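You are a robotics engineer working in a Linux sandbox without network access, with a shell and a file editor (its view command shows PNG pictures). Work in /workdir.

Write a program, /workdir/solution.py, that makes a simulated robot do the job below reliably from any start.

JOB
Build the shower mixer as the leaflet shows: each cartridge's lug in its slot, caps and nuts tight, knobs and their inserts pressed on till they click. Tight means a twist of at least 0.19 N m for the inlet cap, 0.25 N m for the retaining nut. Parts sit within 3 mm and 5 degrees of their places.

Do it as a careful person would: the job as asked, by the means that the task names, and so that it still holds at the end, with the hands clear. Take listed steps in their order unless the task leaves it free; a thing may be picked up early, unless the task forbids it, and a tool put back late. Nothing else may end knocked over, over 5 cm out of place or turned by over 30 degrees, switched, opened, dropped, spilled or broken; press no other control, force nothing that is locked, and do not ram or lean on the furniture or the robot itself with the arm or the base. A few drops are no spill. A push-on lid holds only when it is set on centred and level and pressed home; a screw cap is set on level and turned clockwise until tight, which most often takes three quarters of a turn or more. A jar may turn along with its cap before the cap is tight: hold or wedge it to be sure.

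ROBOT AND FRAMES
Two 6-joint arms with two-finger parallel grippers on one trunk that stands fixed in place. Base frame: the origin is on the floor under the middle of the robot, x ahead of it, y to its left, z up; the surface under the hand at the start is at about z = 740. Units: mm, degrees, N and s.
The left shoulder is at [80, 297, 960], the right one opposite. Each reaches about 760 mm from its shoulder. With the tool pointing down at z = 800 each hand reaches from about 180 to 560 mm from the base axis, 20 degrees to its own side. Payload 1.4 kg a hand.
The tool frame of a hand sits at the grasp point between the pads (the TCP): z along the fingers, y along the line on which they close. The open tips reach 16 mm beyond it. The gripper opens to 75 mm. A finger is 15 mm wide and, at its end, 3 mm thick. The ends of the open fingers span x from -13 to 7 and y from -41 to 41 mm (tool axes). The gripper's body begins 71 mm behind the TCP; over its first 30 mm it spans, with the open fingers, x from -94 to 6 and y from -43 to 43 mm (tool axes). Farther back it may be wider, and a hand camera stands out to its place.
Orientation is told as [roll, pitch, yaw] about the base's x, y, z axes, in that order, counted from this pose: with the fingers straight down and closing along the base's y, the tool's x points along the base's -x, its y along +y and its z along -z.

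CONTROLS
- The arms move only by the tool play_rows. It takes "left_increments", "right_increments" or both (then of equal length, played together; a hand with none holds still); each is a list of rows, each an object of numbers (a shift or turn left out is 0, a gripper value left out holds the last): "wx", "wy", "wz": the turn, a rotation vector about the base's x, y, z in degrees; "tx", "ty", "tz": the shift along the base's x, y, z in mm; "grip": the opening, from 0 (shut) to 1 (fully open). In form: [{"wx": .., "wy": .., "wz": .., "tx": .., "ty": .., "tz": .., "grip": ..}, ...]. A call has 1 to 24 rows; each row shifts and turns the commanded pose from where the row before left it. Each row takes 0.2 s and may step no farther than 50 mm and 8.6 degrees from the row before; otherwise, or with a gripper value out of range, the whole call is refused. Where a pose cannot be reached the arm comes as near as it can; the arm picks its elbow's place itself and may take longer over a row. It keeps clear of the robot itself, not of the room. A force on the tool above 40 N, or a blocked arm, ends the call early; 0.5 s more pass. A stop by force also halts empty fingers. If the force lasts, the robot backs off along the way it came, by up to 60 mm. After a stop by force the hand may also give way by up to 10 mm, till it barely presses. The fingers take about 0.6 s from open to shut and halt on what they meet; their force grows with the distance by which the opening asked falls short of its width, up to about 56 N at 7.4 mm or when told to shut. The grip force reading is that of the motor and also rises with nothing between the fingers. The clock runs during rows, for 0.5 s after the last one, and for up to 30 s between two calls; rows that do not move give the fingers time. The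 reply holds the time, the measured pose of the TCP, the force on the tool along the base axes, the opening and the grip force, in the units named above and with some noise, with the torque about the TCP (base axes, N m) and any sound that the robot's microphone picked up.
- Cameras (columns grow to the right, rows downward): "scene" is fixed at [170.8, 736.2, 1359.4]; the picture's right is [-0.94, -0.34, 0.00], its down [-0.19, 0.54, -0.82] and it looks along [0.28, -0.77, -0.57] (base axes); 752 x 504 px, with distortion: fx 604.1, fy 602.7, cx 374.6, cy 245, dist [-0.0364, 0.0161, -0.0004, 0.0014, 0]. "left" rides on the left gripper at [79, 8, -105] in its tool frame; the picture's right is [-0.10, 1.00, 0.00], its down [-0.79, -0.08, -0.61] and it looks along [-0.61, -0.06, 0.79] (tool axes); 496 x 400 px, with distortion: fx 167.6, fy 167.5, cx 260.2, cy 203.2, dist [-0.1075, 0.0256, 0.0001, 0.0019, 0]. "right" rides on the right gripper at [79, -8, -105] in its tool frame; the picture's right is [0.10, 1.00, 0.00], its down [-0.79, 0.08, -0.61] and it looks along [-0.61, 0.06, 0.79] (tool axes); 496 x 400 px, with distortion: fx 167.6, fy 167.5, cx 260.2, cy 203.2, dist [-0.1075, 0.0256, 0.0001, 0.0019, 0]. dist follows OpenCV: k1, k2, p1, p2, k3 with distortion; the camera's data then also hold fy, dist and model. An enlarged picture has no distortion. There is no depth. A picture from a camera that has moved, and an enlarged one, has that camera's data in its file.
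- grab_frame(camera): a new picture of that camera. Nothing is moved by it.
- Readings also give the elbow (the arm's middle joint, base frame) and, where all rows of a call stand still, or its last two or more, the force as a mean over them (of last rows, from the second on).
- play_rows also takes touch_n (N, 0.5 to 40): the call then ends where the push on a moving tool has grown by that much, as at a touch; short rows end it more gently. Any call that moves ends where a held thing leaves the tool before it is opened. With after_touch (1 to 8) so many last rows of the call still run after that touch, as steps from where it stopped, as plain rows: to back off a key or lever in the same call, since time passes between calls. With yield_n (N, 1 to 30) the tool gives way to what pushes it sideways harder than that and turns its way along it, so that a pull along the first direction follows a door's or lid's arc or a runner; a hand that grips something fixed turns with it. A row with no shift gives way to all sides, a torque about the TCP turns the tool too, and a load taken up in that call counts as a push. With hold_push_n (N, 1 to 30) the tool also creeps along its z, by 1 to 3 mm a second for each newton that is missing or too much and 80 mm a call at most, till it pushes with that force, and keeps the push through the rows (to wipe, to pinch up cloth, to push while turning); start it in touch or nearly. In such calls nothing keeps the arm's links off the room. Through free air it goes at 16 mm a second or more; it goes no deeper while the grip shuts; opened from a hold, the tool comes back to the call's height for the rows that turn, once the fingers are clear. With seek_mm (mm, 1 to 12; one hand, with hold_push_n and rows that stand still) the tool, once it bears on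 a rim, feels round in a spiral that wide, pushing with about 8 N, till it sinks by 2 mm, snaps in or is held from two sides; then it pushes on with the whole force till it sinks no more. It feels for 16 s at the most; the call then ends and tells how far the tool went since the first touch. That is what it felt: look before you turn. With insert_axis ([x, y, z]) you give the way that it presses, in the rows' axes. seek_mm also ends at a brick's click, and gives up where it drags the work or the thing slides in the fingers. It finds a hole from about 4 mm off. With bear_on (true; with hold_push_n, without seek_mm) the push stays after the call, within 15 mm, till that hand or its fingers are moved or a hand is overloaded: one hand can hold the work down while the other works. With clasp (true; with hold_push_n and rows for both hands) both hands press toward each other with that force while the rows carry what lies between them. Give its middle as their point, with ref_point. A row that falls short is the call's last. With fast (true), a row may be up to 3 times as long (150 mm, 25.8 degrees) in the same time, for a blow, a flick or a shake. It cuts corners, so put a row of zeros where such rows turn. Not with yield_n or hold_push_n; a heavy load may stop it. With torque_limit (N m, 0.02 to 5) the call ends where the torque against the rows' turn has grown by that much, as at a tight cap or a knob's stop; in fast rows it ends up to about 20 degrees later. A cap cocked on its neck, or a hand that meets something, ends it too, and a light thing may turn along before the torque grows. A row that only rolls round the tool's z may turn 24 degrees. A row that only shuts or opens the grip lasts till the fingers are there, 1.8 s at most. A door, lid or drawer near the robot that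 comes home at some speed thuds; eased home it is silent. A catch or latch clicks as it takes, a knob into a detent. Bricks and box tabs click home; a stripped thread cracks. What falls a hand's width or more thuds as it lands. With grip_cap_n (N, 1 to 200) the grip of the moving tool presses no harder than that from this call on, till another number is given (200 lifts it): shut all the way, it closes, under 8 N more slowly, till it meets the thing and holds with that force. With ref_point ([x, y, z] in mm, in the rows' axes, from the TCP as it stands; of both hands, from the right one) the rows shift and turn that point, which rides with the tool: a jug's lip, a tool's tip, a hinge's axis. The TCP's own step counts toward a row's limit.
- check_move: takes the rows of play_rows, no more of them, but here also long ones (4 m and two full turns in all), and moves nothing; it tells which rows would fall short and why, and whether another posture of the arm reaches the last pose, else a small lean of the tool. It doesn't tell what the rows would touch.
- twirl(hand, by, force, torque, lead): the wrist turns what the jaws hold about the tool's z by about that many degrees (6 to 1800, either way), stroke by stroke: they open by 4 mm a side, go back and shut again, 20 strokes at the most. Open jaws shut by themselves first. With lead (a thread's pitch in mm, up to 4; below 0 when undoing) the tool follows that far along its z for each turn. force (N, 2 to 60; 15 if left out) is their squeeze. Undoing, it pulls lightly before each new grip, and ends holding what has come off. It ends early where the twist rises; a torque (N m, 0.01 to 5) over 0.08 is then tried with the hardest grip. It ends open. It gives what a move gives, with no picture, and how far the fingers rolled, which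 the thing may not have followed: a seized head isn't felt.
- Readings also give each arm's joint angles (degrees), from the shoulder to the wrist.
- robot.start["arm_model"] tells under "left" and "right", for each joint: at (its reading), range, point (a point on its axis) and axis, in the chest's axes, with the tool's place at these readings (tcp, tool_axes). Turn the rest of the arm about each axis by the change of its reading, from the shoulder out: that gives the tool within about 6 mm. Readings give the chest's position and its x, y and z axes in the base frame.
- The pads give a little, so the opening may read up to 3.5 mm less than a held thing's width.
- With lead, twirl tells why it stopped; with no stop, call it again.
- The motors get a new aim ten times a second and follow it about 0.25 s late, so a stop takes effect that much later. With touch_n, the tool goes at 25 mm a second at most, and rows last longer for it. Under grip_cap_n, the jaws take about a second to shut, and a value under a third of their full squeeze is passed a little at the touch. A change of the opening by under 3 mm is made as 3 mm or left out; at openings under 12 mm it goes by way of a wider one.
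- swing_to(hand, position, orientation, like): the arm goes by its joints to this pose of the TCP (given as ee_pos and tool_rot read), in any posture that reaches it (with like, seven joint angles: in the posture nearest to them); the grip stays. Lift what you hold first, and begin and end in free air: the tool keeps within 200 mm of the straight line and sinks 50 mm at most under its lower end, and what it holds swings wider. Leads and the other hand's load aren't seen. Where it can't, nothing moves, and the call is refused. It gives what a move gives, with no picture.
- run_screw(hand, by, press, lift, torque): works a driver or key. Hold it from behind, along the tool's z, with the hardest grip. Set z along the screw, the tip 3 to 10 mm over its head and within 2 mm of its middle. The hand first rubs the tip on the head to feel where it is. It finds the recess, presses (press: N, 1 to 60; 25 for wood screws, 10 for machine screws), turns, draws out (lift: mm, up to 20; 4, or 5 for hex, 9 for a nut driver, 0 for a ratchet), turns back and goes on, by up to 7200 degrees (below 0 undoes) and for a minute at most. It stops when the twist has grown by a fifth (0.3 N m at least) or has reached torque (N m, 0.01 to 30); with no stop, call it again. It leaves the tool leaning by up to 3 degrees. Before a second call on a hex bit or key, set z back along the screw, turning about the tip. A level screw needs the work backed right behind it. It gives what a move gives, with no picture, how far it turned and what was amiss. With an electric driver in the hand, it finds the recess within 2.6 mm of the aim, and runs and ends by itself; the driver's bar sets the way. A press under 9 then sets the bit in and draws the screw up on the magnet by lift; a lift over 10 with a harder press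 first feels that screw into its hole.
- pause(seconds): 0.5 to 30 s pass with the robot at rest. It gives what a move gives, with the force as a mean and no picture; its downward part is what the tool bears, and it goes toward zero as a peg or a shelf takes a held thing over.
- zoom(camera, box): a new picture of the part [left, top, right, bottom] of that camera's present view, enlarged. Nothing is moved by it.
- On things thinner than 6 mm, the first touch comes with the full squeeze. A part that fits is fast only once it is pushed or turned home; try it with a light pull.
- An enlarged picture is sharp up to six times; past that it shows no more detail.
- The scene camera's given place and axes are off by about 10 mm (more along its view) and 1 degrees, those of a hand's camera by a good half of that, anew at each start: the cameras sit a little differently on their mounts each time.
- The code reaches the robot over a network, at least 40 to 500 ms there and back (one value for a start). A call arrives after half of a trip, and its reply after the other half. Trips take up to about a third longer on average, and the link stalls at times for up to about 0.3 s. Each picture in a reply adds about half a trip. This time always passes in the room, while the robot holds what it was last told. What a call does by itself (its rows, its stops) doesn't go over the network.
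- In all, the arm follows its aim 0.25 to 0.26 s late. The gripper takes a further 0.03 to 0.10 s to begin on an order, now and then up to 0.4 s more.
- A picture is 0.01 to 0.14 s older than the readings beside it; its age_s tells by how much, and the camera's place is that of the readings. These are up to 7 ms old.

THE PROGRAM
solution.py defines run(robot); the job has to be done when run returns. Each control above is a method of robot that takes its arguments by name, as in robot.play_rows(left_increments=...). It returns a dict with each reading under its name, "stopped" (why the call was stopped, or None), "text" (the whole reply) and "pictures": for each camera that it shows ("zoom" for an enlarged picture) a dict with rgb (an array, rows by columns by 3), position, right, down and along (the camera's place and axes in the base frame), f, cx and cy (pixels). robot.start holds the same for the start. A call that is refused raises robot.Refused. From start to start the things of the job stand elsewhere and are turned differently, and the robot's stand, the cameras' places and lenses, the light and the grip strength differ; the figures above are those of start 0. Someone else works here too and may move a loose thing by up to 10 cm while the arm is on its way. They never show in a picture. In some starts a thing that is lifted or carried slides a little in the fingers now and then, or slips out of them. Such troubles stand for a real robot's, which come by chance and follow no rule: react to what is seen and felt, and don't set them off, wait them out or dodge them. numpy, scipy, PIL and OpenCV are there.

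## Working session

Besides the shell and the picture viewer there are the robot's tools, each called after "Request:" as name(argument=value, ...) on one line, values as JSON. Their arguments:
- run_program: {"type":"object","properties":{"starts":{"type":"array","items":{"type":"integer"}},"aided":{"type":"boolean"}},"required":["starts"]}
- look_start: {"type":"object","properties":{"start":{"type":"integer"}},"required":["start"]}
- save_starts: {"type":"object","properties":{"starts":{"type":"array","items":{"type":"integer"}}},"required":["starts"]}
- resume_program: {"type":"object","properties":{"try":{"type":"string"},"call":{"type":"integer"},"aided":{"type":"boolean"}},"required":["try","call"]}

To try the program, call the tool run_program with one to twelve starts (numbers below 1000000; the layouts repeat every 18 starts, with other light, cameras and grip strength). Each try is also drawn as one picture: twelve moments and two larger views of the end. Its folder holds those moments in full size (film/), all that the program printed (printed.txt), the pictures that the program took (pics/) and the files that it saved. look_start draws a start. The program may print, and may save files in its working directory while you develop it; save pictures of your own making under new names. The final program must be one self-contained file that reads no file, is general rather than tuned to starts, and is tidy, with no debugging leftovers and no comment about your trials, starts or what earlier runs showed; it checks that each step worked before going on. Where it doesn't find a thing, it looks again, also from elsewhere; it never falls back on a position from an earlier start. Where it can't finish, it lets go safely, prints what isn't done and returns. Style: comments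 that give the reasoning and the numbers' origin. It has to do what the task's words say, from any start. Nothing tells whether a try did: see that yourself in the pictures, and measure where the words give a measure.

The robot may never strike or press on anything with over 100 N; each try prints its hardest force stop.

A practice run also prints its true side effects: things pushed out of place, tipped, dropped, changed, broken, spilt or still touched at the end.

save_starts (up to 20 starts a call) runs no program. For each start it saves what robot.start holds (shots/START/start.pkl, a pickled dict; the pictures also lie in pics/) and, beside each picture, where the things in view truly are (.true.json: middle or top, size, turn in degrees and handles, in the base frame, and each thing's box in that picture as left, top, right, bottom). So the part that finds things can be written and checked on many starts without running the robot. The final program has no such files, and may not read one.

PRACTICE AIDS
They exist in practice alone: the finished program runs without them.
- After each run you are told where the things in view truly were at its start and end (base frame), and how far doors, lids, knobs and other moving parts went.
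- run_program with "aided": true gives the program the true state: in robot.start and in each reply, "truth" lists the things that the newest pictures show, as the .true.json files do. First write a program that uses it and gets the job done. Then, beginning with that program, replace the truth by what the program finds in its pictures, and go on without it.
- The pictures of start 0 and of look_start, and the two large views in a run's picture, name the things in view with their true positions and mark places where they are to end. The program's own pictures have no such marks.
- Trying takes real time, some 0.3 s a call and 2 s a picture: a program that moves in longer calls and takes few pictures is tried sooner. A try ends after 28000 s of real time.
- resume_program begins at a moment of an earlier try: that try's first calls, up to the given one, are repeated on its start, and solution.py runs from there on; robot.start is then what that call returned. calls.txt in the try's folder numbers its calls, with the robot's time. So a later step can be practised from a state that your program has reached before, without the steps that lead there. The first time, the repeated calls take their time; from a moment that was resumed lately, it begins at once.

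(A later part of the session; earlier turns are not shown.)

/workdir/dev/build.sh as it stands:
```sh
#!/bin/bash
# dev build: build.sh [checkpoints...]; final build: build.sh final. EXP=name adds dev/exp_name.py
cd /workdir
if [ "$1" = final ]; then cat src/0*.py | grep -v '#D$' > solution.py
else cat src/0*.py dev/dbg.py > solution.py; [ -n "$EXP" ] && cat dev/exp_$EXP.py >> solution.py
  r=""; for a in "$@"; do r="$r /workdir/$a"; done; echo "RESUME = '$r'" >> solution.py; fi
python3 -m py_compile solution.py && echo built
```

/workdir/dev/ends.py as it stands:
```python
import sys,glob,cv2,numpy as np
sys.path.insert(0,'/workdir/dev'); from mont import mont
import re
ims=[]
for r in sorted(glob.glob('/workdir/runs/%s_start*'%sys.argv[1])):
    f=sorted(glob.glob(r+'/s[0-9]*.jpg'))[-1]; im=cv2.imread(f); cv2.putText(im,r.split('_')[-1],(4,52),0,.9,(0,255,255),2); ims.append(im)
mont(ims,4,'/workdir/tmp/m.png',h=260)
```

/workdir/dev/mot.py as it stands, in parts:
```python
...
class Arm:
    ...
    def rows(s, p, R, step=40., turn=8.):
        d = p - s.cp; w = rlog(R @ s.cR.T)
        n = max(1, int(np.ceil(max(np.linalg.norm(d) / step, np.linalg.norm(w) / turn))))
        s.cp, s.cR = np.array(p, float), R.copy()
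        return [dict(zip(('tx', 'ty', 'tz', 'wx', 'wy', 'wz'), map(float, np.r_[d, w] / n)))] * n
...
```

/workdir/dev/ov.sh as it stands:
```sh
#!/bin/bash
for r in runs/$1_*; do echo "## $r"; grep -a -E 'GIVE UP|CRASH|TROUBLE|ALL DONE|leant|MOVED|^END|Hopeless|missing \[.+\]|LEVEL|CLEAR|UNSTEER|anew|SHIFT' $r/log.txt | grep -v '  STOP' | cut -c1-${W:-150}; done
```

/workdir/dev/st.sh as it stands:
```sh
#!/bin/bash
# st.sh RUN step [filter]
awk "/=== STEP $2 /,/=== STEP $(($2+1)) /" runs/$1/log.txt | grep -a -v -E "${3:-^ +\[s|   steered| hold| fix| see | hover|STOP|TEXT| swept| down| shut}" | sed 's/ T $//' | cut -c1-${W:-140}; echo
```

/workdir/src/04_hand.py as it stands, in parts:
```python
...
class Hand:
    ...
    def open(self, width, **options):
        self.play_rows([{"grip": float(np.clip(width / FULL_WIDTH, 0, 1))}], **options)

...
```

```bash
cd /workdir; W=210 dev/st.sh 078_start3 0 '^ +\[s|   steered| fix| hover' | head -70; grep -a -n -E "cap|anew|MOVED" runs/078_start5/log.txt | cut -c1-160 | head
```

```text
=== STEP 0 check valve call 50 time 72.0 cpu 26.44
PICK check valve [55.93, 257.72, 0.0] left 30 0.78 -16.5 0.86
 see check valve 0.79 [-3.12, 0.84, 2.12, 0.42, 0.14, 0.06]
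 see check valve 0.78 [-0.05, 0.41, 0.13, 0.2, 0.04, 0.0]
 down [-0.04, 0.47, -0.21, -0.25, 0.58, -0.17] [-2.8, 0.5, 0.8]
 shut 15.0 26.7
 hold 0.76 0.76 [-0.45, 0.06, -0.52, 0.02, -0.0, -0.01] 15.0
   TEXT 72 stopped in row 3 (left hand): the held thing left the tool; the commanded pose is now the measured one
  STOP left stopped in row 3 (left hand): the held thing left the tool; the commanded pose is now the measured one [0.3, -0.1, -0.5] [0.04, 0.0, 0.04]
TROUBLE the left arm was stopped on its way T [604, 295, -3.0]/81.0/90
 depth 0.03 None T [604, 295, -3.0]/81.0/90
 depth 0.03 None T [604, 295, -3.0]/81.0/90
found [('check valve', 90, 0.75, [34.0, 259.0, 0.0])] missing []
SHIFT check valve 90 [33.67, 258.59, 0.0] left 30 0 -8.1 1.91 28.0 [-80.0, 270.0, 0.0] beyond 0
 see check valve 0.75 [-0.9, -0.43, 1.23, 0.04, -0.03, -1.83]
 see check valve 0.77 [0.69, -0.35, 0.01, -0.03, -0.12, -0.25]
 down [0.73, 0.09, 0.84, 0.32, 0.35, 0.55] [0.0, 1.3, 0.7]
 shut 15.2 27.1
 hold 0.78 0.78 [-0.78, -0.2, 0.7, -0.01, 0.0, -0.02] 15.2
 hold 0.75 0.75 [-0.24, -0.09, 0.31, -0.01, 0.0, -0.02] 15.0
 put -0.5 0.36 [-0.7, 0.7, 4.5]
SHIFT check valve 90 [-81.57, 269.45, 0.0] left 44 -70 1.48 -93.57 2.57 [-155.0, 165.0, 0.0] beyond 0
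 see check valve 0.75 [1.47, 0.31, 0.68, 0.02, -0.35, 0.72]
 see check valve 0.73 [0.8, -0.2, -0.39, -0.0, -0.2, 0.24]
 down [0.78, 0.42, 0.76, -0.19, 1.16, -0.26] [0.4, -0.1, -0.7]
 shut 14.8 27.5
 hold 0.75 0.75 [-0.81, -0.06, -0.41, 0.0, 0.03, 0.0] 14.8
   TEXT 137 stopped in row 3 (left hand): the held thing left the tool; the commanded pose is now the measured one
  STOP left stopped in row 3 (left hand): the held thing left the tool; the commanded pose is now the measured one [-0.3, -0.6, -0.2] [-0.02, 0.0, 0.03]
TROUBLE the left arm was stopped on its way T [493, 307, -3.0]/92.0/90
 depth 0.03 None T [493, 307, -3.0]/92.0/90
 depth 0.03 None T [493, 307, -3.0]/92.0/90
found [('check valve', 90, 0.73, [-79.0, 268.0, 0.0])] missing []
SHIFT check valve 90 [-79.36, 268.14, 0.0] left 44 -70 3.0 -93.73 2.58 [-155.0, 165.0, 0.0] beyond 0
 see check valve 0.76 [0.73, 1.59, 0.78, 0.04, -0.28, 0.17]
 see check valve 0.72 [0.06, -0.03, -0.48, 0.01, -0.13, -0.05]
 down [0.16, -0.6, 1.3, -0.21, 1.16, 0.26] [-0.2, -0.1, 0.2]
 shut 14.8 28.1
 hold 0.73 0.73 [-0.03, -0.1, -0.33, -0.0, 0.03, -0.0] 14.8
 hold 0.76 0.76 [0.22, -0.01, -0.32, -0.0, 0.04, -0.0] 14.6
 put -0.61 69.05 [-0.3, -1.1, 1.3]
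  seen anew check valve 0 0.78 [-150.77, 158.93, 0.0] -0.0
PICK check valve [-150.77, 158.93, 0.0] left 30 -14.58 -17.16 0.69
 see check valve 0.78 [-1.47, 0.85, 0.19, 0.1, -0.09, 0.0]
 see check valve 0.78 [-0.41, -0.16, -0.04, 0.02, -0.13, -0.01]
 down [1.27, 0.32, 0.53, 0.2, 0.99, -0.39] [0.5, -1.3, -0.6]
 shut 15.2 27.2
 hold 0.75 0.75 [0.25, 0.01, -0.08, -0.01, -0.01, 0.0] 15.2
 hold 0.7 0.7 [-0.39, -0.13, 0.84, -0.0, 0.01, 0.0] 15.0
 hold 0.73 0.73 [0.48, 0.03, -0.91, 0.0, -0.0, -0.0] 15.0
 swept [0.16, 0.1, 49.67] [0.02, 1.39, 0.25, -0.62, -0.16, 0.17] T [571, 134, 48.0]/-63.0/2
 SET check valve 0 [0.25, 0.11, -3.13] beyond -2.44 [-1.5, 0.6, 1.9] 1.99 T [571, 134, 48.0]/-63.0/2
 WIG [0.21, -0.05, -3.0] beyond -2.35 [-1.3, 0.4, 1.8] 2.09 T [571, 134, 48.0]/-63.0/2
 dropped 0.0
 depth 0.2 [0.0, 94.0, 27.5] T [570, 134, 26.0]/-62.0/0
=== STEP 1 check valve call 238 time 435.4 cpu 84.15

12:found [('thermostatic cartridge', 0, 0.72, [-86.0, 108.0, 0.0]), ('face plate', 0, 0.58, [-131.0, -71.0, 0.0]), ('trim sleeve', 0, 0.67, [118.0, 296.0, 0.0])
```

```bash
cd /workdir; dev/build.sh final; wc -l solution.py; awk 'length > 100 {print FILENAME": "FNR}' solution.py; grep -n -i -E "\blog\(|snap\(|stash\(|truth|peek\(|open\(['\"]|pickle|start [0-9]|trial|earlier run|debug" solution.py; python3 -m pyflakes solution.py 2>&1 | head
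```

```text
built
2388 solution.py
299:            logs = np.log(cv2.GaussianBlur(np.float32(self.rgb), (0, 0), 0.8) + 10)
747:    # From readings to the truth and back.
python3.13: No module named pyflakes
```

```bash
cd /workdir; cp solution.py old/final_078.py; dev/build.sh; tail -2 solution.py
```

```text
built
        import traceback; log('END', traceback.format_exc())
RESUME = ''
```

Request:
run_program(starts=[52,66,85,56,57,62,64])

```text
start 52: the program ran to its end; ended at 2205 s after 1399 calls; force stops 0; side effects: none; picture: runs/079_start52/film.png
truly, at the start (base frame, mm): check valve middle [393.0, 182.0, 748.0], turned 8.0 degrees; inlet filter middle [344.0, 166.0, 747.0], turned -113.0 degrees; check valve middle [395.0, 289.0, 748.0], turned 101.0 degrees; inlet filter middle [333.0, -318.0, 747.0], turned -33.0 degrees; thermostatic cartridge middle [296.0, 220.0, 780.0], turned -81.0 degrees; trim sleeve middle [576.0, 182.0, 761.0], turned -72.0 degrees; diverter cartridge middle [584.0, 3.0, 774.0], turned -146.0 degrees; trim sleeve middle [388.0, -156.0, 761.0], turned -86.0 degrees; temperature stop ring middle [437.0, 183.0, 745.0], turned 91.0 degrees; face plate middle [384.0, 7.0, 744.0], turned 87.0 degrees; inlet cap middle [369.0, 228.0, 750.0], turned -104.0 degrees; inlet cap middle [307.0, -33.0, 750.0], turned 54.0 degrees; retaining nut middle [294.0, 58.0, 746.0], turned -108.0 degrees; temperature knob middle [456.0, 243.0, 756.0], turned -94.0 degrees; knob insert middle [556.0, 243.0, 748.0], turned 20.0 degrees; retaining nut middle [315.0, -151.0, 746.0], turned -70.0 degrees
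truly, at the end (base frame, mm): check valve middle [520.0, -104.0, 774.0], turned -26.0 degrees; inlet filter middle [520.0, 84.0, 788.0], turned -114.0 degrees; check valve middle [520.0, 83.0, 774.0], turned 75.0 degrees; inlet filter middle [520.0, -103.0, 788.0], turned 15.0 degrees; thermostatic cartridge middle [519.0, 27.0, 806.0], turned -93.0 degrees; trim sleeve middle [521.0, 27.0, 809.0], turned -90.0 degrees; trim sleeve middle [521.0, -47.0, 809.0], turned -81.0 degrees; temperature stop ring middle [520.0, 28.0, 816.0], turned 78.0 degrees; face plate middle [522.0, -10.0, 818.0], turned 90.0 degrees; inlet cap middle [520.0, 84.0, 799.0], turned -114.0 degrees; inlet cap middle [520.0, -104.0, 799.0], turned 28.0 degrees; retaining nut middle [520.0, 27.0, 804.0], turned -93.0 degrees; temperature knob middle [520.0, 27.0, 847.0], turned -116.0 degrees; knob insert middle [520.0, 27.0, 864.0], turned 3.0 degrees; retaining nut middle [520.0, -47.0, 804.0], turned -80.0 degrees; flow knob middle [519.0, -47.0, 844.0], turned 107.0 degrees

start 66: the program ran to its end; ended at 2351 s after 1283 calls; force stops 0; side effects: none; picture: runs/079_start66/film.png
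truly, at the start (base frame, mm): check valve middle [463.0, -14.0, 748.0], turned 18.0 degrees; inlet filter middle [518.0, -445.0, 747.0], turned 167.0 degrees; check valve middle [379.0, -33.0, 748.0], turned -57.0 degrees; inlet filter middle [457.0, -331.0, 747.0], turned -37.0 degrees; thermostatic cartridge middle [370.0, -132.0, 780.0], turned -162.0 degrees; trim sleeve middle [582.0, 68.0, 761.0], turned -73.0 degrees; diverter cartridge middle [670.0, -420.0, 774.0], turned 111.0 degrees; trim sleeve middle [310.0, -439.0, 761.0], turned 123.0 degrees; temperature stop ring middle [701.0, 124.0, 745.0], turned -76.0 degrees; face plate middle [450.0, -160.0, 744.0], turned -90.0 degrees; inlet cap middle [371.0, -324.0, 750.0], turned -147.0 degrees; inlet cap middle [310.0, -31.0, 750.0], turned 101.0 degrees; retaining nut middle [501.0, 136.0, 746.0], turned -79.0 degrees; temperature knob middle [449.0, 56.0, 756.0], turned -49.0 degrees; knob insert middle [510.0, -76.0, 748.0], turned 12.0 degrees; retaining nut middle [512.0, -364.0, 746.0], turned -13.0 degrees
truly, at the end (base frame, mm): check valve middle [570.0, -66.0, 774.0], turned 26.0 degrees; inlet filter middle [570.0, -255.0, 788.0], turned -165.0 degrees; check valve middle [570.0, -254.0, 774.0], turned -79.0 degrees; inlet filter middle [570.0, -66.0, 788.0], turned -6.0 degrees; thermostatic cartridge middle [568.0, -123.0, 806.0], turned -91.0 degrees; trim sleeve middle [570.0, -123.0, 809.0], turned -88.0 degrees; diverter cartridge middle [568.0, -197.0, 812.0], turned -91.0 degrees; trim sleeve middle [570.0, -197.0, 809.0], turned 171.0 degrees; temperature stop ring middle [569.0, -124.0, 816.0], turned -154.0 degrees; face plate middle [571.0, -160.0, 818.0], turned -90.0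 degrees; inlet cap middle [570.0, -254.0, 799.0], turned -138.0 degrees; inlet cap middle [570.0, -66.0, 799.0], turned 78.0 degrees; retaining nut middle [570.0, -123.0, 804.0], turned -105.0 degrees; temperature knob middle [570.0, -123.0, 847.0], turned -73.0 degrees; knob insert middle [570.0, -123.0, 864.0], turned 30.0 degrees; retaining nut middle [570.0, -197.0, 804.0], turned 12.0 degrees

start 85: the program ran to its end; ended at 2419 s after 1291 calls; force stops 0; side effects: none; picture: runs/079_start85/film.png
truly, at the start (base frame, mm): check valve middle [332.0, -16.0, 748.0], turned 89.0 degrees; inlet filter middle [567.0, 209.0, 747.0], turned -12.0 degrees; check valve middle [471.0, -86.0, 748.0], turned -136.0 degrees; inlet filter middle [394.0, -156.0, 747.0], turned -35.0 degrees; thermostatic cartridge middle [451.0, 326.0, 780.0], turned 75.0 degrees; trim sleeve middle [625.0, 258.0, 761.0], turned 179.0 degrees; diverter cartridge middle [351.0, -213.0, 774.0], turned 59.0 degrees; trim sleeve middle [595.0, -151.0, 761.0], turned -153.0 degrees; temperature stop ring middle [428.0, 259.0, 745.0], turned 95.0 degrees; face plate middle [443.0, 89.0, 744.0], turned -95.0 degrees; inlet cap middle [343.0, 112.0, 750.0], turned -46.0 degrees; inlet cap middle [360.0, -59.0, 750.0], turned -162.0 degrees; retaining nut middle [359.0, 242.0, 746.0], turned 111.0 degrees; temperature knob middle [701.0, 313.0, 756.0], turned -47.0 degrees; knob insert middle [548.0, 296.0, 748.0], turned 120.0 degrees; retaining nut middle [637.0, -2.0, 746.0], turned 65.0 degrees
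truly, at the end (base frame, mm): check valve middle [570.0, 133.0, 774.0], turned 119.0 degrees; check valve middle [570.0, -54.0, 774.0], turned -138.0 degrees; inlet filter middle [571.0, -54.0, 788.0], turned -45.0 degrees; thermostatic cartridge middle [568.0, 77.0, 806.0], turned -91.0 degrees; trim sleeve middle [571.0, 77.0, 809.0], turned 156.0 degrees; diverter cartridge middle [568.0, 3.0, 812.0], turned -92.0 degrees; trim sleeve middle [571.0, 3.0, 809.0], turned -136.0 degrees; temperature stop ring middle [569.0, 78.0, 816.0], turned 77.0 degrees; face plate middle [571.0, 39.0, 818.0], turned -90.0 degrees; inlet cap middle [570.0, 134.0, 799.0], turned -21.0 degrees; inlet cap middle [570.0, -54.0, 799.0], turned -176.0 degrees; retaining nut middle [570.0, 77.0, 804.0], turned 95.0 degrees; temperature knob middle [570.0, 77.0, 847.0], turned -80.0 degrees; knob insert middle [570.0, 77.0, 864.0], turned 96.0 degrees; flow knob middle [570.0, 3.0, 844.0], turned -39.0 degrees; knob insert middle [570.0, 3.0, 858.0], turned 62.0 degrees

start 56: the program ran to its end; ended at 2189 s after 1337 calls; force stops 0; side effects: none; picture: runs/079_start56/film.png
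truly, at the start (base frame, mm): check valve middle [383.0, -52.0, 748.0], turned 134.0 degrees; inlet filter middle [517.0, -127.0, 747.0], turned 18.0 degrees; check valve middle [350.0, 176.0, 748.0], turned 57.0 degrees; inlet filter middle [520.0, -239.0, 747.0], turned -59.0 degrees; thermostatic cartridge middle [395.0, 220.0, 780.0], turned 21.0 degrees; trim sleeve middle [476.0, 272.0, 761.0], turned 0.0 degrees; diverter cartridge middle [637.0, -74.0, 774.0], turned 73.0 degrees; trim sleeve middle [604.0, -161.0, 761.0], turned -96.0 degrees; temperature stop ring middle [384.0, 340.0, 745.0], turned -174.0 degrees; face plate middle [453.0, 51.0, 744.0], turned -87.0 degrees; inlet cap middle [637.0, 87.0, 750.0], turned -122.0 degrees; inlet cap middle [369.0, -100.0, 750.0], turned 26.0 degrees; retaining nut middle [583.0, 232.0, 746.0], turned -156.0 degrees; temperature knob middle [336.0, 259.0, 756.0], turned -166.0 degrees; knob insert middle [394.0, 279.0, 748.0], turned 153.0 degrees; retaining nut middle [355.0, -208.0, 746.0], turned -148.0 degrees
truly, at the end (base frame, mm): check valve middle [570.0, -54.0, 774.0], turned 125.0 degrees; inlet filter middle [571.0, 133.0, 788.0], turned 44.0 degrees; check valve middle [570.0, 134.0, 774.0], turned 58.0 degrees; inlet filter middle [570.0, -54.0, 788.0], turned -43.0 degrees; thermostatic cartridge middle [568.0, 77.0, 806.0], turned -88.0 degrees; trim sleeve middle [571.0, 77.0, 809.0], turned -20.0 degrees; diverter cartridge middle [569.0, 3.0, 812.0], turned -90.0 degrees; trim sleeve middle [571.0, 3.0, 809.0], turned -82.0 degrees; temperature stop ring middle [570.0, 77.0, 816.0], turned 156.0 degrees; face plate middle [571.0, 40.0, 818.0], turned -90.0 degrees; inlet cap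 middle [570.0, 134.0, 799.0], turned -132.0 degrees; inlet cap middle [570.0, -54.0, 799.0], turned 18.0 degrees; retaining nut middle [570.0, 77.0, 804.0], turned -172.0 degrees; temperature knob middle [570.0, 77.0, 847.0], turned 179.0 degrees; knob insert middle [570.0, 77.0, 864.0], turned 133.0 degrees; retaining nut middle [570.0, 3.0, 804.0], turned -133.0 degrees

start 57: the program ran to its end; ended at 2370 s after 1529 calls; force stops 0; side effects: none; picture: runs/079_start57/film.png
truly, at the start (base frame, mm): check valve middle [625.0, 294.0, 748.0], turned 44.0 degrees; inlet filter middle [327.0, 3.0, 747.0], turned 143.0 degrees; check valve middle [632.0, 13.0, 748.0], turned 25.0 degrees; inlet filter middle [475.0, 257.0, 747.0], turned -87.0 degrees; thermostatic cartridge middle [494.0, 44.0, 780.0], turned 130.0 degrees; trim sleeve middle [556.0, 251.0, 761.0], turned 29.0 degrees; diverter cartridge middle [677.0, -209.0, 774.0], turned -166.0 degrees; trim sleeve middle [541.0, -267.0, 761.0], turned -92.0 degrees; temperature stop ring middle [622.0, 216.0, 745.0], turned 93.0 degrees; face plate middle [412.0, 40.0, 744.0], turned -82.0 degrees; inlet cap middle [488.0, -139.0, 750.0], turned 80.0 degrees; inlet cap middle [368.0, -199.0, 750.0], turned -91.0 degrees; retaining nut middle [482.0, 201.0, 746.0], turned 120.0 degrees; temperature knob middle [414.0, 285.0, 756.0], turned 10.0 degrees; knob insert middle [358.0, 214.0, 748.0], turned -16.0 degrees; retaining nut middle [570.0, -189.0, 746.0], turned -180.0 degrees
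truly, at the end (base frame, mm): inlet filter middle [570.0, -55.0, 789.0], turned 120.0 degrees; inlet filter middle [571.0, 134.0, 788.0], turned -102.0 degrees; thermostatic cartridge middle [568.0, 77.0, 806.0], turned -88.0 degrees; trim sleeve middle [570.0, 77.0, 809.0], turned 12.0 degrees; diverter cartridge middle [568.0, 3.0, 812.0], turned -90.0 degrees; trim sleeve middle [570.0, 3.0, 809.0], turned -64.0 degrees; temperature stop ring middle [570.0, 78.0, 816.0], turned 78.0 degrees; face plate middle [571.0, 39.0, 818.0], turned -90.0 degrees; inlet cap middle [570.0, 134.0, 799.0], turned 107.0 degrees; inlet cap middle [570.0, -54.0, 799.0], turned -81.0 degrees; retaining nut middle [570.0, 77.0, 804.0], turned 107.0 degrees; temperature knob middle [570.0, 77.0, 847.0], turned 165.0 degrees; knob insert middle [570.0, 77.0, 864.0], turned -24.0 degrees; retaining nut middle [570.0, 3.0, 804.0], turned -166.0 degrees; flow knob middle [570.0, 3.0, 844.0], turned -2.0 degrees; knob insert middle [570.0, 3.0, 858.0], turned -6.0 degrees

start 62: the program ran to its end; ended at 2087 s after 1325 calls; force stops 0; side effects: none; picture: runs/079_start62/film.png
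truly, at the start (base frame, mm): check valve middle [443.0, 126.0, 748.0], turned 4.0 degrees; inlet filter middle [334.0, -180.0, 747.0], turned -99.0 degrees; check valve middle [282.0, 54.0, 748.0], turned 67.0 degrees; inlet filter middle [524.0, 216.0, 747.0], turned -73.0 degrees; thermostatic cartridge middle [585.0, 14.0, 780.0], turned 175.0 degrees; trim sleeve middle [256.0, 238.0, 761.0], turned 160.0 degrees; diverter cartridge middle [580.0, -159.0, 774.0], turned 145.0 degrees; trim sleeve middle [465.0, -127.0, 761.0], turned -65.0 degrees; temperature stop ring middle [322.0, 192.0, 745.0], turned 51.0 degrees; face plate middle [363.0, -6.0, 744.0], turned -101.0 degrees; inlet cap middle [275.0, -12.0, 750.0], turned -142.0 degrees; inlet cap middle [378.0, -243.0, 750.0], turned -60.0 degrees; retaining nut middle [604.0, 287.0, 746.0], turned -179.0 degrees; temperature knob middle [403.0, 268.0, 756.0], turned 108.0 degrees; knob insert middle [395.0, 144.0, 748.0], turned 99.0 degrees; retaining nut middle [394.0, -165.0, 746.0], turned -2.0 degrees
truly, at the end (base frame, mm): check valve middle [520.0, 134.0, 774.0], turned 1.0 degrees; inlet filter middle [520.0, -54.0, 788.0], turned -113.0 degrees; check valve middle [520.0, -54.0, 774.0], turned 37.0 degrees; inlet filter middle [520.0, 134.0, 788.0], turned -68.0 degrees; trim sleeve middle [521.0, 77.0, 809.0], turned 123.0 degrees; diverter cartridge middle [518.0, 3.0, 812.0], turned -92.0 degrees; trim sleeve middle [521.0, 3.0, 809.0], turned -56.0 degrees; temperature stop ring middle [519.0, 77.0, 816.0], turned 48.0 degrees; face plate middle [521.0, 40.0, 818.0], turned -90.0 degrees; inlet cap middle [520.0, 134.0, 799.0], turned 157.0 degrees; inlet cap middle [520.0,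 -54.0, 799.0], turned -41.0 degrees; retaining nut middle [520.0, 77.0, 804.0], turned 154.0 degrees; temperature knob middle [519.0, 77.0, 847.0], turned 86.0 degrees; knob insert middle [519.0, 77.0, 864.0], turned 97.0 degrees; retaining nut middle [520.0, 3.0, 804.0], turned 23.0 degrees; flow knob middle [519.0, 3.0, 844.0], turned 116.0 degrees

start 64: the program ran to its end; ended at 2249 s after 1235 calls; force stops 0; side effects: none; picture: runs/079_start64/film.png
truly, at the start (base frame, mm): check valve middle [603.0, 71.0, 748.0], turned -84.0 degrees; inlet filter middle [458.0, -248.0, 747.0], turned 79.0 degrees; check valve middle [384.0, 110.0, 748.0], turned -155.0 degrees; inlet filter middle [426.0, 129.0, 747.0], turned -130.0 degrees; thermostatic cartridge middle [527.0, 89.0, 780.0], turned 82.0 degrees; trim sleeve middle [596.0, 133.0, 761.0], turned -68.0 degrees; diverter cartridge middle [555.0, -313.0, 774.0], turned 147.0 degrees; trim sleeve middle [463.0, -390.0, 761.0], turned 78.0 degrees; temperature stop ring middle [350.0, -77.0, 745.0], turned -91.0 degrees; face plate middle [452.0, -85.0, 744.0], turned -93.0 degrees; inlet cap middle [343.0, -169.0, 750.0], turned 14.0 degrees; inlet cap middle [383.0, -413.0, 750.0], turned 116.0 degrees; retaining nut middle [374.0, 55.0, 746.0], turned 10.0 degrees; temperature knob middle [371.0, 175.0, 756.0], turned 55.0 degrees; knob insert middle [515.0, 167.0, 748.0], turned -65.0 degrees; retaining nut middle [606.0, -450.0, 746.0], turned 148.0 degrees
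truly, at the end (base frame, mm): check valve middle [570.0, -205.0, 774.0], turned -114.0 degrees; inlet filter middle [571.0, -204.0, 788.0], turned 96.0 degrees; check valve middle [570.0, -15.0, 774.0], turned 166.0 degrees; inlet filter middle [570.0, -15.0, 788.0], turned -139.0 degrees; thermostatic cartridge middle [568.0, -73.0, 806.0], turned -92.0 degrees; trim sleeve middle [571.0, -73.0, 809.0], turned -88.0 degrees; diverter cartridge middle [568.0, -147.0, 812.0], turned -91.0 degrees; trim sleeve middle [571.0, -146.0, 809.0], turned 109.0 degrees; temperature stop ring middle [570.0, -73.0, 816.0], turned -104.0 degrees; face plate middle [571.0, -110.0, 819.0], turned -90.0 degrees; inlet cap middle [570.0, -16.0, 799.0], turned 23.0 degrees; inlet cap middle [570.0, -204.0, 799.0], turned 147.0 degrees; retaining nut middle [570.0, -73.0, 804.0], turned -12.0 degrees; temperature knob middle [570.0, -73.0, 847.0], turned 22.0 degrees; knob insert middle [570.0, -73.0, 864.0], turned -87.0 degrees; retaining nut middle [570.0, -147.0, 804.0], turned 140.0 degrees
```

```bash
cd /workdir; W=110 dev/ov.sh 079 | grep -v -E "^SHIFT"; python3 dev/ends.py 079
```

```text
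## runs/079_start52
ALL DONE 1399 2204.6
## runs/079_start56
TROUBLE the retaining nut is not between the fingers T 
TROUBLE the retaining nut is not between the fingers T 
ALL DONE 1337 2189.4
## runs/079_start57
TROUBLE the left arm was stopped on its way T 
  seen anew temperature knob 90 0.48 [-223.27, 56.33, 0.0] 63.47
  seen anew temperature knob 0 0.57 [-213.48, 6.78, 0.0] -0.0
TROUBLE the temperature knob has slipped out of the fingers T 
ALL DONE 1529 2370.0
## runs/079_start62
  seen anew inlet cap 180 0.46 [-231.05, -105.98, 0.0] -0.01
MOVED
 LEVEL 8.26 [-215.0, -195.0, 0.0]
  seen anew inlet cap 90 0.65 [-212.07, -180.92, 0.0] 68.29
  seen anew inlet cap 0 0.71 [-198.29, 273.62, 0.0] -0.0
ALL DONE 1325 2086.8
## runs/079_start64
ALL DONE 1235 2249.3
## runs/079_start66
TROUBLE the right arm was stopped on its way T 
ALL DONE 1283 2351.2
## runs/079_start85
ALL DONE 1291 2419.2
```

View /workdir/tmp/m.png

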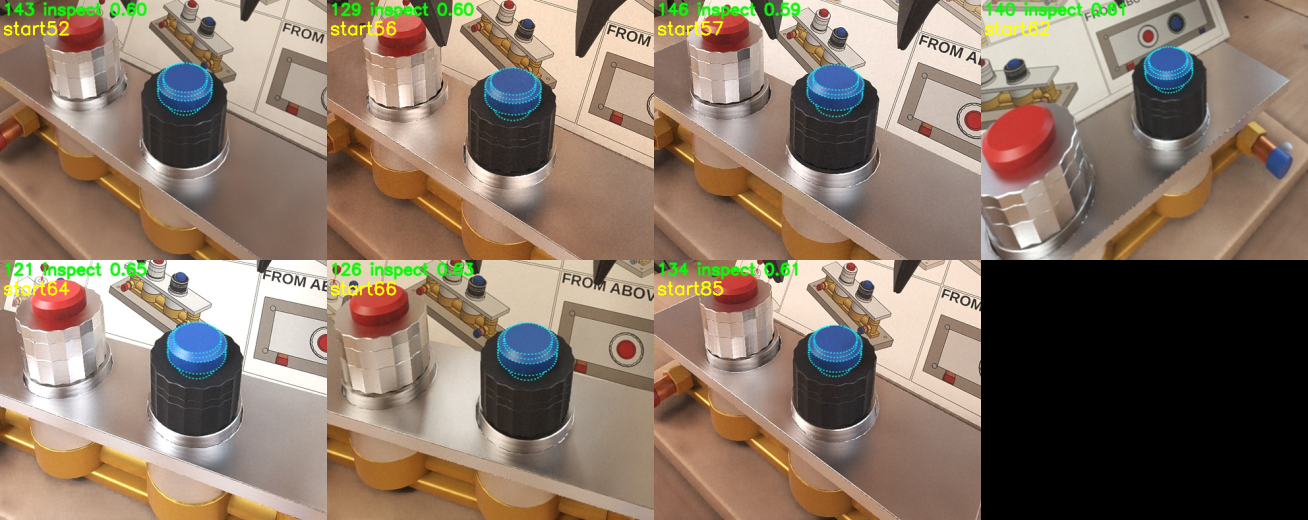

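```bash
cd /workdir; grep -a -n -B14 -A6 "TROUBLE" runs/079_start56/log.txt | grep -a -v -E "steered|\[s[0-9]" | cut -c1-170 | head -60
```

```text
505- inspect 0.74 [-0.16, -0.14, 5.18] 0.16 T 
507-TURN right 44 79.78 -20.22
508- fix right 0.64 1075 [0.28, -1.15, -0.12, -0.12, 0.87, -0.26]
511-  stroke 99.67 99.67 [-1.99, -36.1, 62.41] [0.27, -0.15, 0.05] None
512-  stroke 100.05 199.71 [-1.6, -36.22, 65.58] [0.06, -0.01, 0.04] None
513-  stroke 99.92 299.64 [-1.74, -36.23, 63.54] [0.14, -0.03, -0.01] None
514-  stroke 99.81 399.45 [-2.23, -36.88, 62.6] [0.07, 0.03, 0.07] None
515-  stroke 99.75 499.2 [-1.45, -36.34, 64.75] [0.09, -0.03, 0.0] None
516-  stroke 99.54 598.74 [-2.12, -36.35, 61.3] [0.13, -0.05, -0.02] None
517-  stroke 99.66 698.4 [-3.62, -36.68, 61.66] [0.22, -0.07, 0.05] None
518-  stroke 99.13 797.53 [-2.61, -36.29, 61.3] [0.15, -0.02, 0.02] None
519:TROUBLE the retaining nut is not between the fingers T 
520- fix right 0.64 1507 [-1.91, 0.35, -0.21, -0.25, 0.18, 0.06]
521- inspect 0.72 [-0.07, -0.24, 2.01] 0.93 T 
523-TURN right 44 79.73 -20.27
524- fix right 0.64 1090 [0.16, -1.24, -0.34, -0.17, 1.0, -0.27]
527-  stroke 99.79 99.79 [-3.62, -35.36, 57.81] [0.16, -0.04, 0.04] None
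528:TROUBLE the retaining nut is not between the fingers T 
529- fix right 0.66 1494 [-1.92, 0.41, 0.19, -0.46, 0.03, -0.04]
530- inspect 0.75 [-0.21, -0.18, 1.56] 0.34 T 
532-TURN right 44 79.7 -20.3
533- fix right 0.65 1080 [0.27, -1.03, -0.37, -0.12, 0.91, -0.25]
```

```bash
cd /workdir; grep -a -n -E "=== STEP|SHIFT|PICK|anew|MOVED|LEVEL|found|missing| put|SLID" runs/079_start62/log.txt | awk '/STEP 4 /,/STEP 6 /' | cut -c1-200; echo; grep -a -n -E "=== STEP|SHIFT|PICK|anew|MOVED|LEVEL|found|missing| put|TROUBLE|STOP|push|inspect" runs/079_start57/log.txt | awk '/STEP 14 /,/STEP 15 /' | cut -c1-200
```

```text
161:=== STEP 4 inlet cap call 265 time 381.1 cpu 37.87
162:PICK inlet cap [-247.45, -48.97, 0.0] left 30 -62.27 -19.43 0.3
167:  seen anew inlet cap 180 0.46 [-231.05, -105.98, 0.0] -0.01
169:MOVED
170:SHIFT inlet cap 180 [-231.05, -105.98, 0.0] right 44 -80 65.87 70.71 5.53 [-215.0, -195.0, 0.0] beyond 0
184: LEVEL 8.26 [-215.0, -195.0, 0.0]
186: put -0.92 78.38 [-1.0, -0.3, -0.4]
188:  seen anew inlet cap 90 0.65 [-212.07, -180.92, 0.0] 68.29
190:SHIFT inlet cap 90 [-212.07, -180.92, 0.0] right -26 70 68.29 67.14 2.38 [-200.0, 270.0, 0.0] beyond 0
202: put 4.23 71.17 [0.0, -1.9, 1.9]
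203:  seen anew inlet cap 0 0.71 [-198.29, 273.62, 0.0] -0.0
205:PICK inlet cap [-198.29, 273.62, 0.0] left 30 18.18 -19.36 0.89
259:=== STEP 5 inlet cap call 461 time 716.3 cpu 61.97
260:PICK inlet cap [-141.99, -285.39, 0.0] right 30 9.56 28.16 0.22
314:=== STEP 6 thermostatic cartridge call 575 time 927.9 cpu 66.66

696:=== STEP 14 temperature knob call 1208 time 1869.5 cpu 94.06
697:PICK temperature knob [-157.6, 246.42, 0.0] left 35 -1.57 -22.51 0.39
709:  STOP left stopped in row 8 (left hand): the held thing left the tool; the commanded pose is now the measured one [-1.8, 0.3, 0.1] [0.02, -0.02, 0.03]
710:TROUBLE the left arm was stopped on its way T 
712: inspect 0.0 [-0.66, 0.92, -5.82] 5.94 T 
715: inspect 0.26 [0.53, -0.96, 19.55] 3.52 T 
720:found [('temperature knob', 180, 0.63, [-38.0, 203.0, 0.0])] missing []
721:SHIFT temperature knob 180 [-37.95, 202.92, 0.0] left 44 -80 -6.21 -111.99 7.8 [-215.0, 60.0, 0.0] beyond 0
734: put -0.61 79.29 [-1.4, 2.4, 0.5]
736:  seen anew temperature knob 90 0.48 [-223.27, 56.33, 0.0] 63.47
738:SHIFT temperature knob 90 [-223.27, 56.33, 0.0] left -26 70 63.47 -39.26 3.27 [-215.0, 0.0, 0.0] beyond 0
752: put -1.41 71.76 [0.2, -0.4, -1.6]
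754:  seen anew temperature knob 0 0.57 [-213.48, 6.78, 0.0] -0.0
756:PICK temperature knob [-213.48, 6.78, 0.0] left 35 -38.42 -22.59 0.39
767:  STOP left stopped in row 5 (left hand): the held thing left the tool; the commanded pose is now the measured one [0.2, -0.3, -0.6] [-0.01, -0.03, 0.0]
768:TROUBLE the temperature knob has slipped out of the fingers T 
770: inspect 0.18 [2.32, 1.3, 19.2] 8.3 T 
773: inspect 0.11 [-0.89, 0.27, 10.1] 4.81 T 
778:found [('temperature knob', 0, 0.55, [-217.0, 11.0, 0.0])] missing []
779:PICK temperature knob [-216.94, 10.92, 0.0] left 35 -38.26 -22.58 0.39
805: push 16 [0.48, 0.37, 92.26] [-1.8, 0.5, -3.4] True 41.1 T 
807: inspect 0.66 [-0.15, 0.65, 0.73] 1.09 T 
809:=== STEP 15 flow knob call 1389 time 2166.4 cpu 175.28
```

```bash
cd /workdir; sed -n 162,171p runs/079_start62/log.txt | cut -c1-150; python3 - <<'EOF'
import pickle, numpy as np
f=open('runs/079_start56/trace.pkl','rb'); rows=[]
try:
    while True: rows.append(pickle.load(f))
except EOFError: pass
for n,names,k,r in rows:
    if 'shut' in names and ('tighten' in names) and 'right_increments' in k and n>700: print(n, names[1:3], r['right_width'], r['right_gripper_force'], r['stopped'], r['right_ee_pos'], r['right_wrist_force'])
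EOF
grep -n "^NUT" -A2 src/03_models.py; grep -n "def review" -A42 src/06_bench.py
```

```text
PICK inlet cap [-247.45, -48.97, 0.0] left 30 -62.27 -19.43 0.3
 fix left 0.6 800 [-2.63, -3.48, -0.4, -0.11, 0.84, -0.22]
 see inlet cap 0.14 [-4.23, -2.23, 15.75, -2.43, 0.95, -0.02]
    [s22]
 fix left 0.61 772 [-0.75, -0.15, -0.22, -0.18, 0.86, 0.06]
  seen anew inlet cap 180 0.46 [-231.05, -105.98, 0.0] -0.01
    [s23]
MOVED
SHIFT inlet cap 180 [-231.05, -105.98, 0.0] right 44 -80 65.87 70.71 5.53 [-215.0, -195.0, 0.0] beyond 0
 fix right 0.68 1054 [-0.98, 2.74, -0.47, -0.57, 0.02, 0.2]
911 ['shut', 'take_hold'] 36.7 51.8 None [572.9, -7.1, 818.6] [-3.4, -1.4, 1.1]
916 ['shut', 'regrip'] 37.4 52.3 None [572.8, -6.4, 821.3] [-0.1, -0.4, 2.3]
921 ['shut', 'regrip'] 37.7 51.7 None [572.2, -8.0, 819.6] [-0.8, -0.6, 1.8]
926 ['shut', 'regrip'] 36.6 51.8 None [572.3, -8.7, 818.5] [0.6, -0.9, 2.2]
931 ['shut', 'regrip'] 36.6 51.4 None [571.8, -6.9, 820.6] [-0.5, -0.3, 2.8]
936 ['shut', 'regrip'] 37.7 51.7 None [572.3, -8.5, 817.3] [-3.2, -0.6, 0.2]
941 ['shut', 'regrip'] 36.6 52.1 None [571.9, -9.3, 817.4] [-3.1, -1.6, 0.3]
946 ['shut', 'regrip'] 36.6 51.7 None [571.8, -9.1, 817.0] [-1.7, -1.3, 1.4]
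951 ['shut', 'regrip'] 0.0 39.9 None [576.6, -13.4, 823.3] [1.3, -0.5, 1.7]
965 ['shut', 'take_hold'] 37.6 52.3 None [571.2, -8.0, 814.3] [1.3, -0.8, 1.7]
970 ['shut', 'regrip'] 8.8 51.7 None [573.6, -5.1, 822.3] [-2.3, -0.4, 0.4]
987 ['shut', 'take_hold'] 37.1 51.8 None [571.9, -8.0, 812.2] [2.2, 1.3, -0.3]
992 ['shut', 'regrip'] 37.7 52.2 None [572.7, -7.6, 813.9] [-3.0, -0.8, 1.0]
996 ['shut', 'regrip'] 37.7 52.5 None [570.5, -5.5, 808.6] [-0.6, -0.2, 0.0]
106:NUT = Kind("retaining nut", [(19.1, 0, 12.65)], [(8.55, 12.65), (19.1, 6.7), (16.1, 0)],
107-           (14, 12.65), BRASS, 5)
108-RING = Kind("temperature stop ring", [(11.55, 0, 10.75)], [(5.9, 10.75), (5.9, 0)],
226:    def review(self, hand, around):
227-        """Checks the loose parts near a point and follows up any that someone has moved.
228-
229-        Tells whether all are where they were.
230-        """
231-        if hand.view_from(hand.tool).shows(np.linspace(-100 * EY, 100 * EY) + 50 * EZ).mean() > 0.6:
232-            self.fix(hand, cover=shape_of(self.loose, edges=False))
233-        picture = hand.look(around + corners_of((-110, -115, 10), (90, 115, 30)))
234-        stash(picture, hand, 'review')  #D
235-        gone = [part for part in self.loose if self.has_stayed(picture, part) is False]
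236-        if not gone and not self.missing():
237-            return True
238-        # The small parts are told apart only in finer pictures.
239-        closer = [hand.look(around + corners_of((x - 55, y - 55, 0), (x + 55, y + 55, 25)))
240-                  for x, y in ((0, 0), (-55, -60), (-55, 60), (45, -60), (45, 60))]
241-        gone = [part for part in gone if not any(self.has_stayed(view, part) for view in closer)]
242-        stayed = [part for part in self.loose if part not in gone]
243-        wanted = self.missing() + [part.kind.proper for part in gone]
244-        dropped = self.dropped() + [part.kind.proper for part in gone if part.kind.tilt]
245-        found = identify([picture] + closer, wanted, stayed, self.scenery(), dropped, self.mistaken)
246-        for view in closer: stash(view, hand, 'closer')  #D
247-        for new in found:
248-            twins = [part for part in gone if part.kind.proper is new.kind.proper]
249-            log('  seen anew', new.kind.name, new.kind.tilt, new.sure, new.pose.p, yaw_of(new.pose))  #D
250-            snap(max([picture] + closer, key=lambda v: v.detail(new.pose.p) * v.shows(new.pose.p[None], 30)[0]), [(new.kind.shape, new.pose)], 'anew %d %.2f' % (new.kind.tilt, new.sure))  #D
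251-            if twins:
252-                gone.remove(twins[0])
253-                self.loose.remove(twins[0])
254-            self.note(new)
255-        return not found
256-
257-    # Choosing how to stand the hand.
258-
259-    @staticmethod
260-    def strain(hand, tool, balls, obstacles):
261-        """How awkward a pose is: tight, near the end of the reach, or with the wrist twisted."""
262-        q = hand.angles_for(tool)
263-        if not hand.reaches(q):
264-            return np.inf
265-        room = min(room_for(balls, tool, obstacles),
266-                   room_for(balls, arm_chain(hand.side, q)[2], TRUNK))
267-        if room < 1.5:
268-            return np.inf
```

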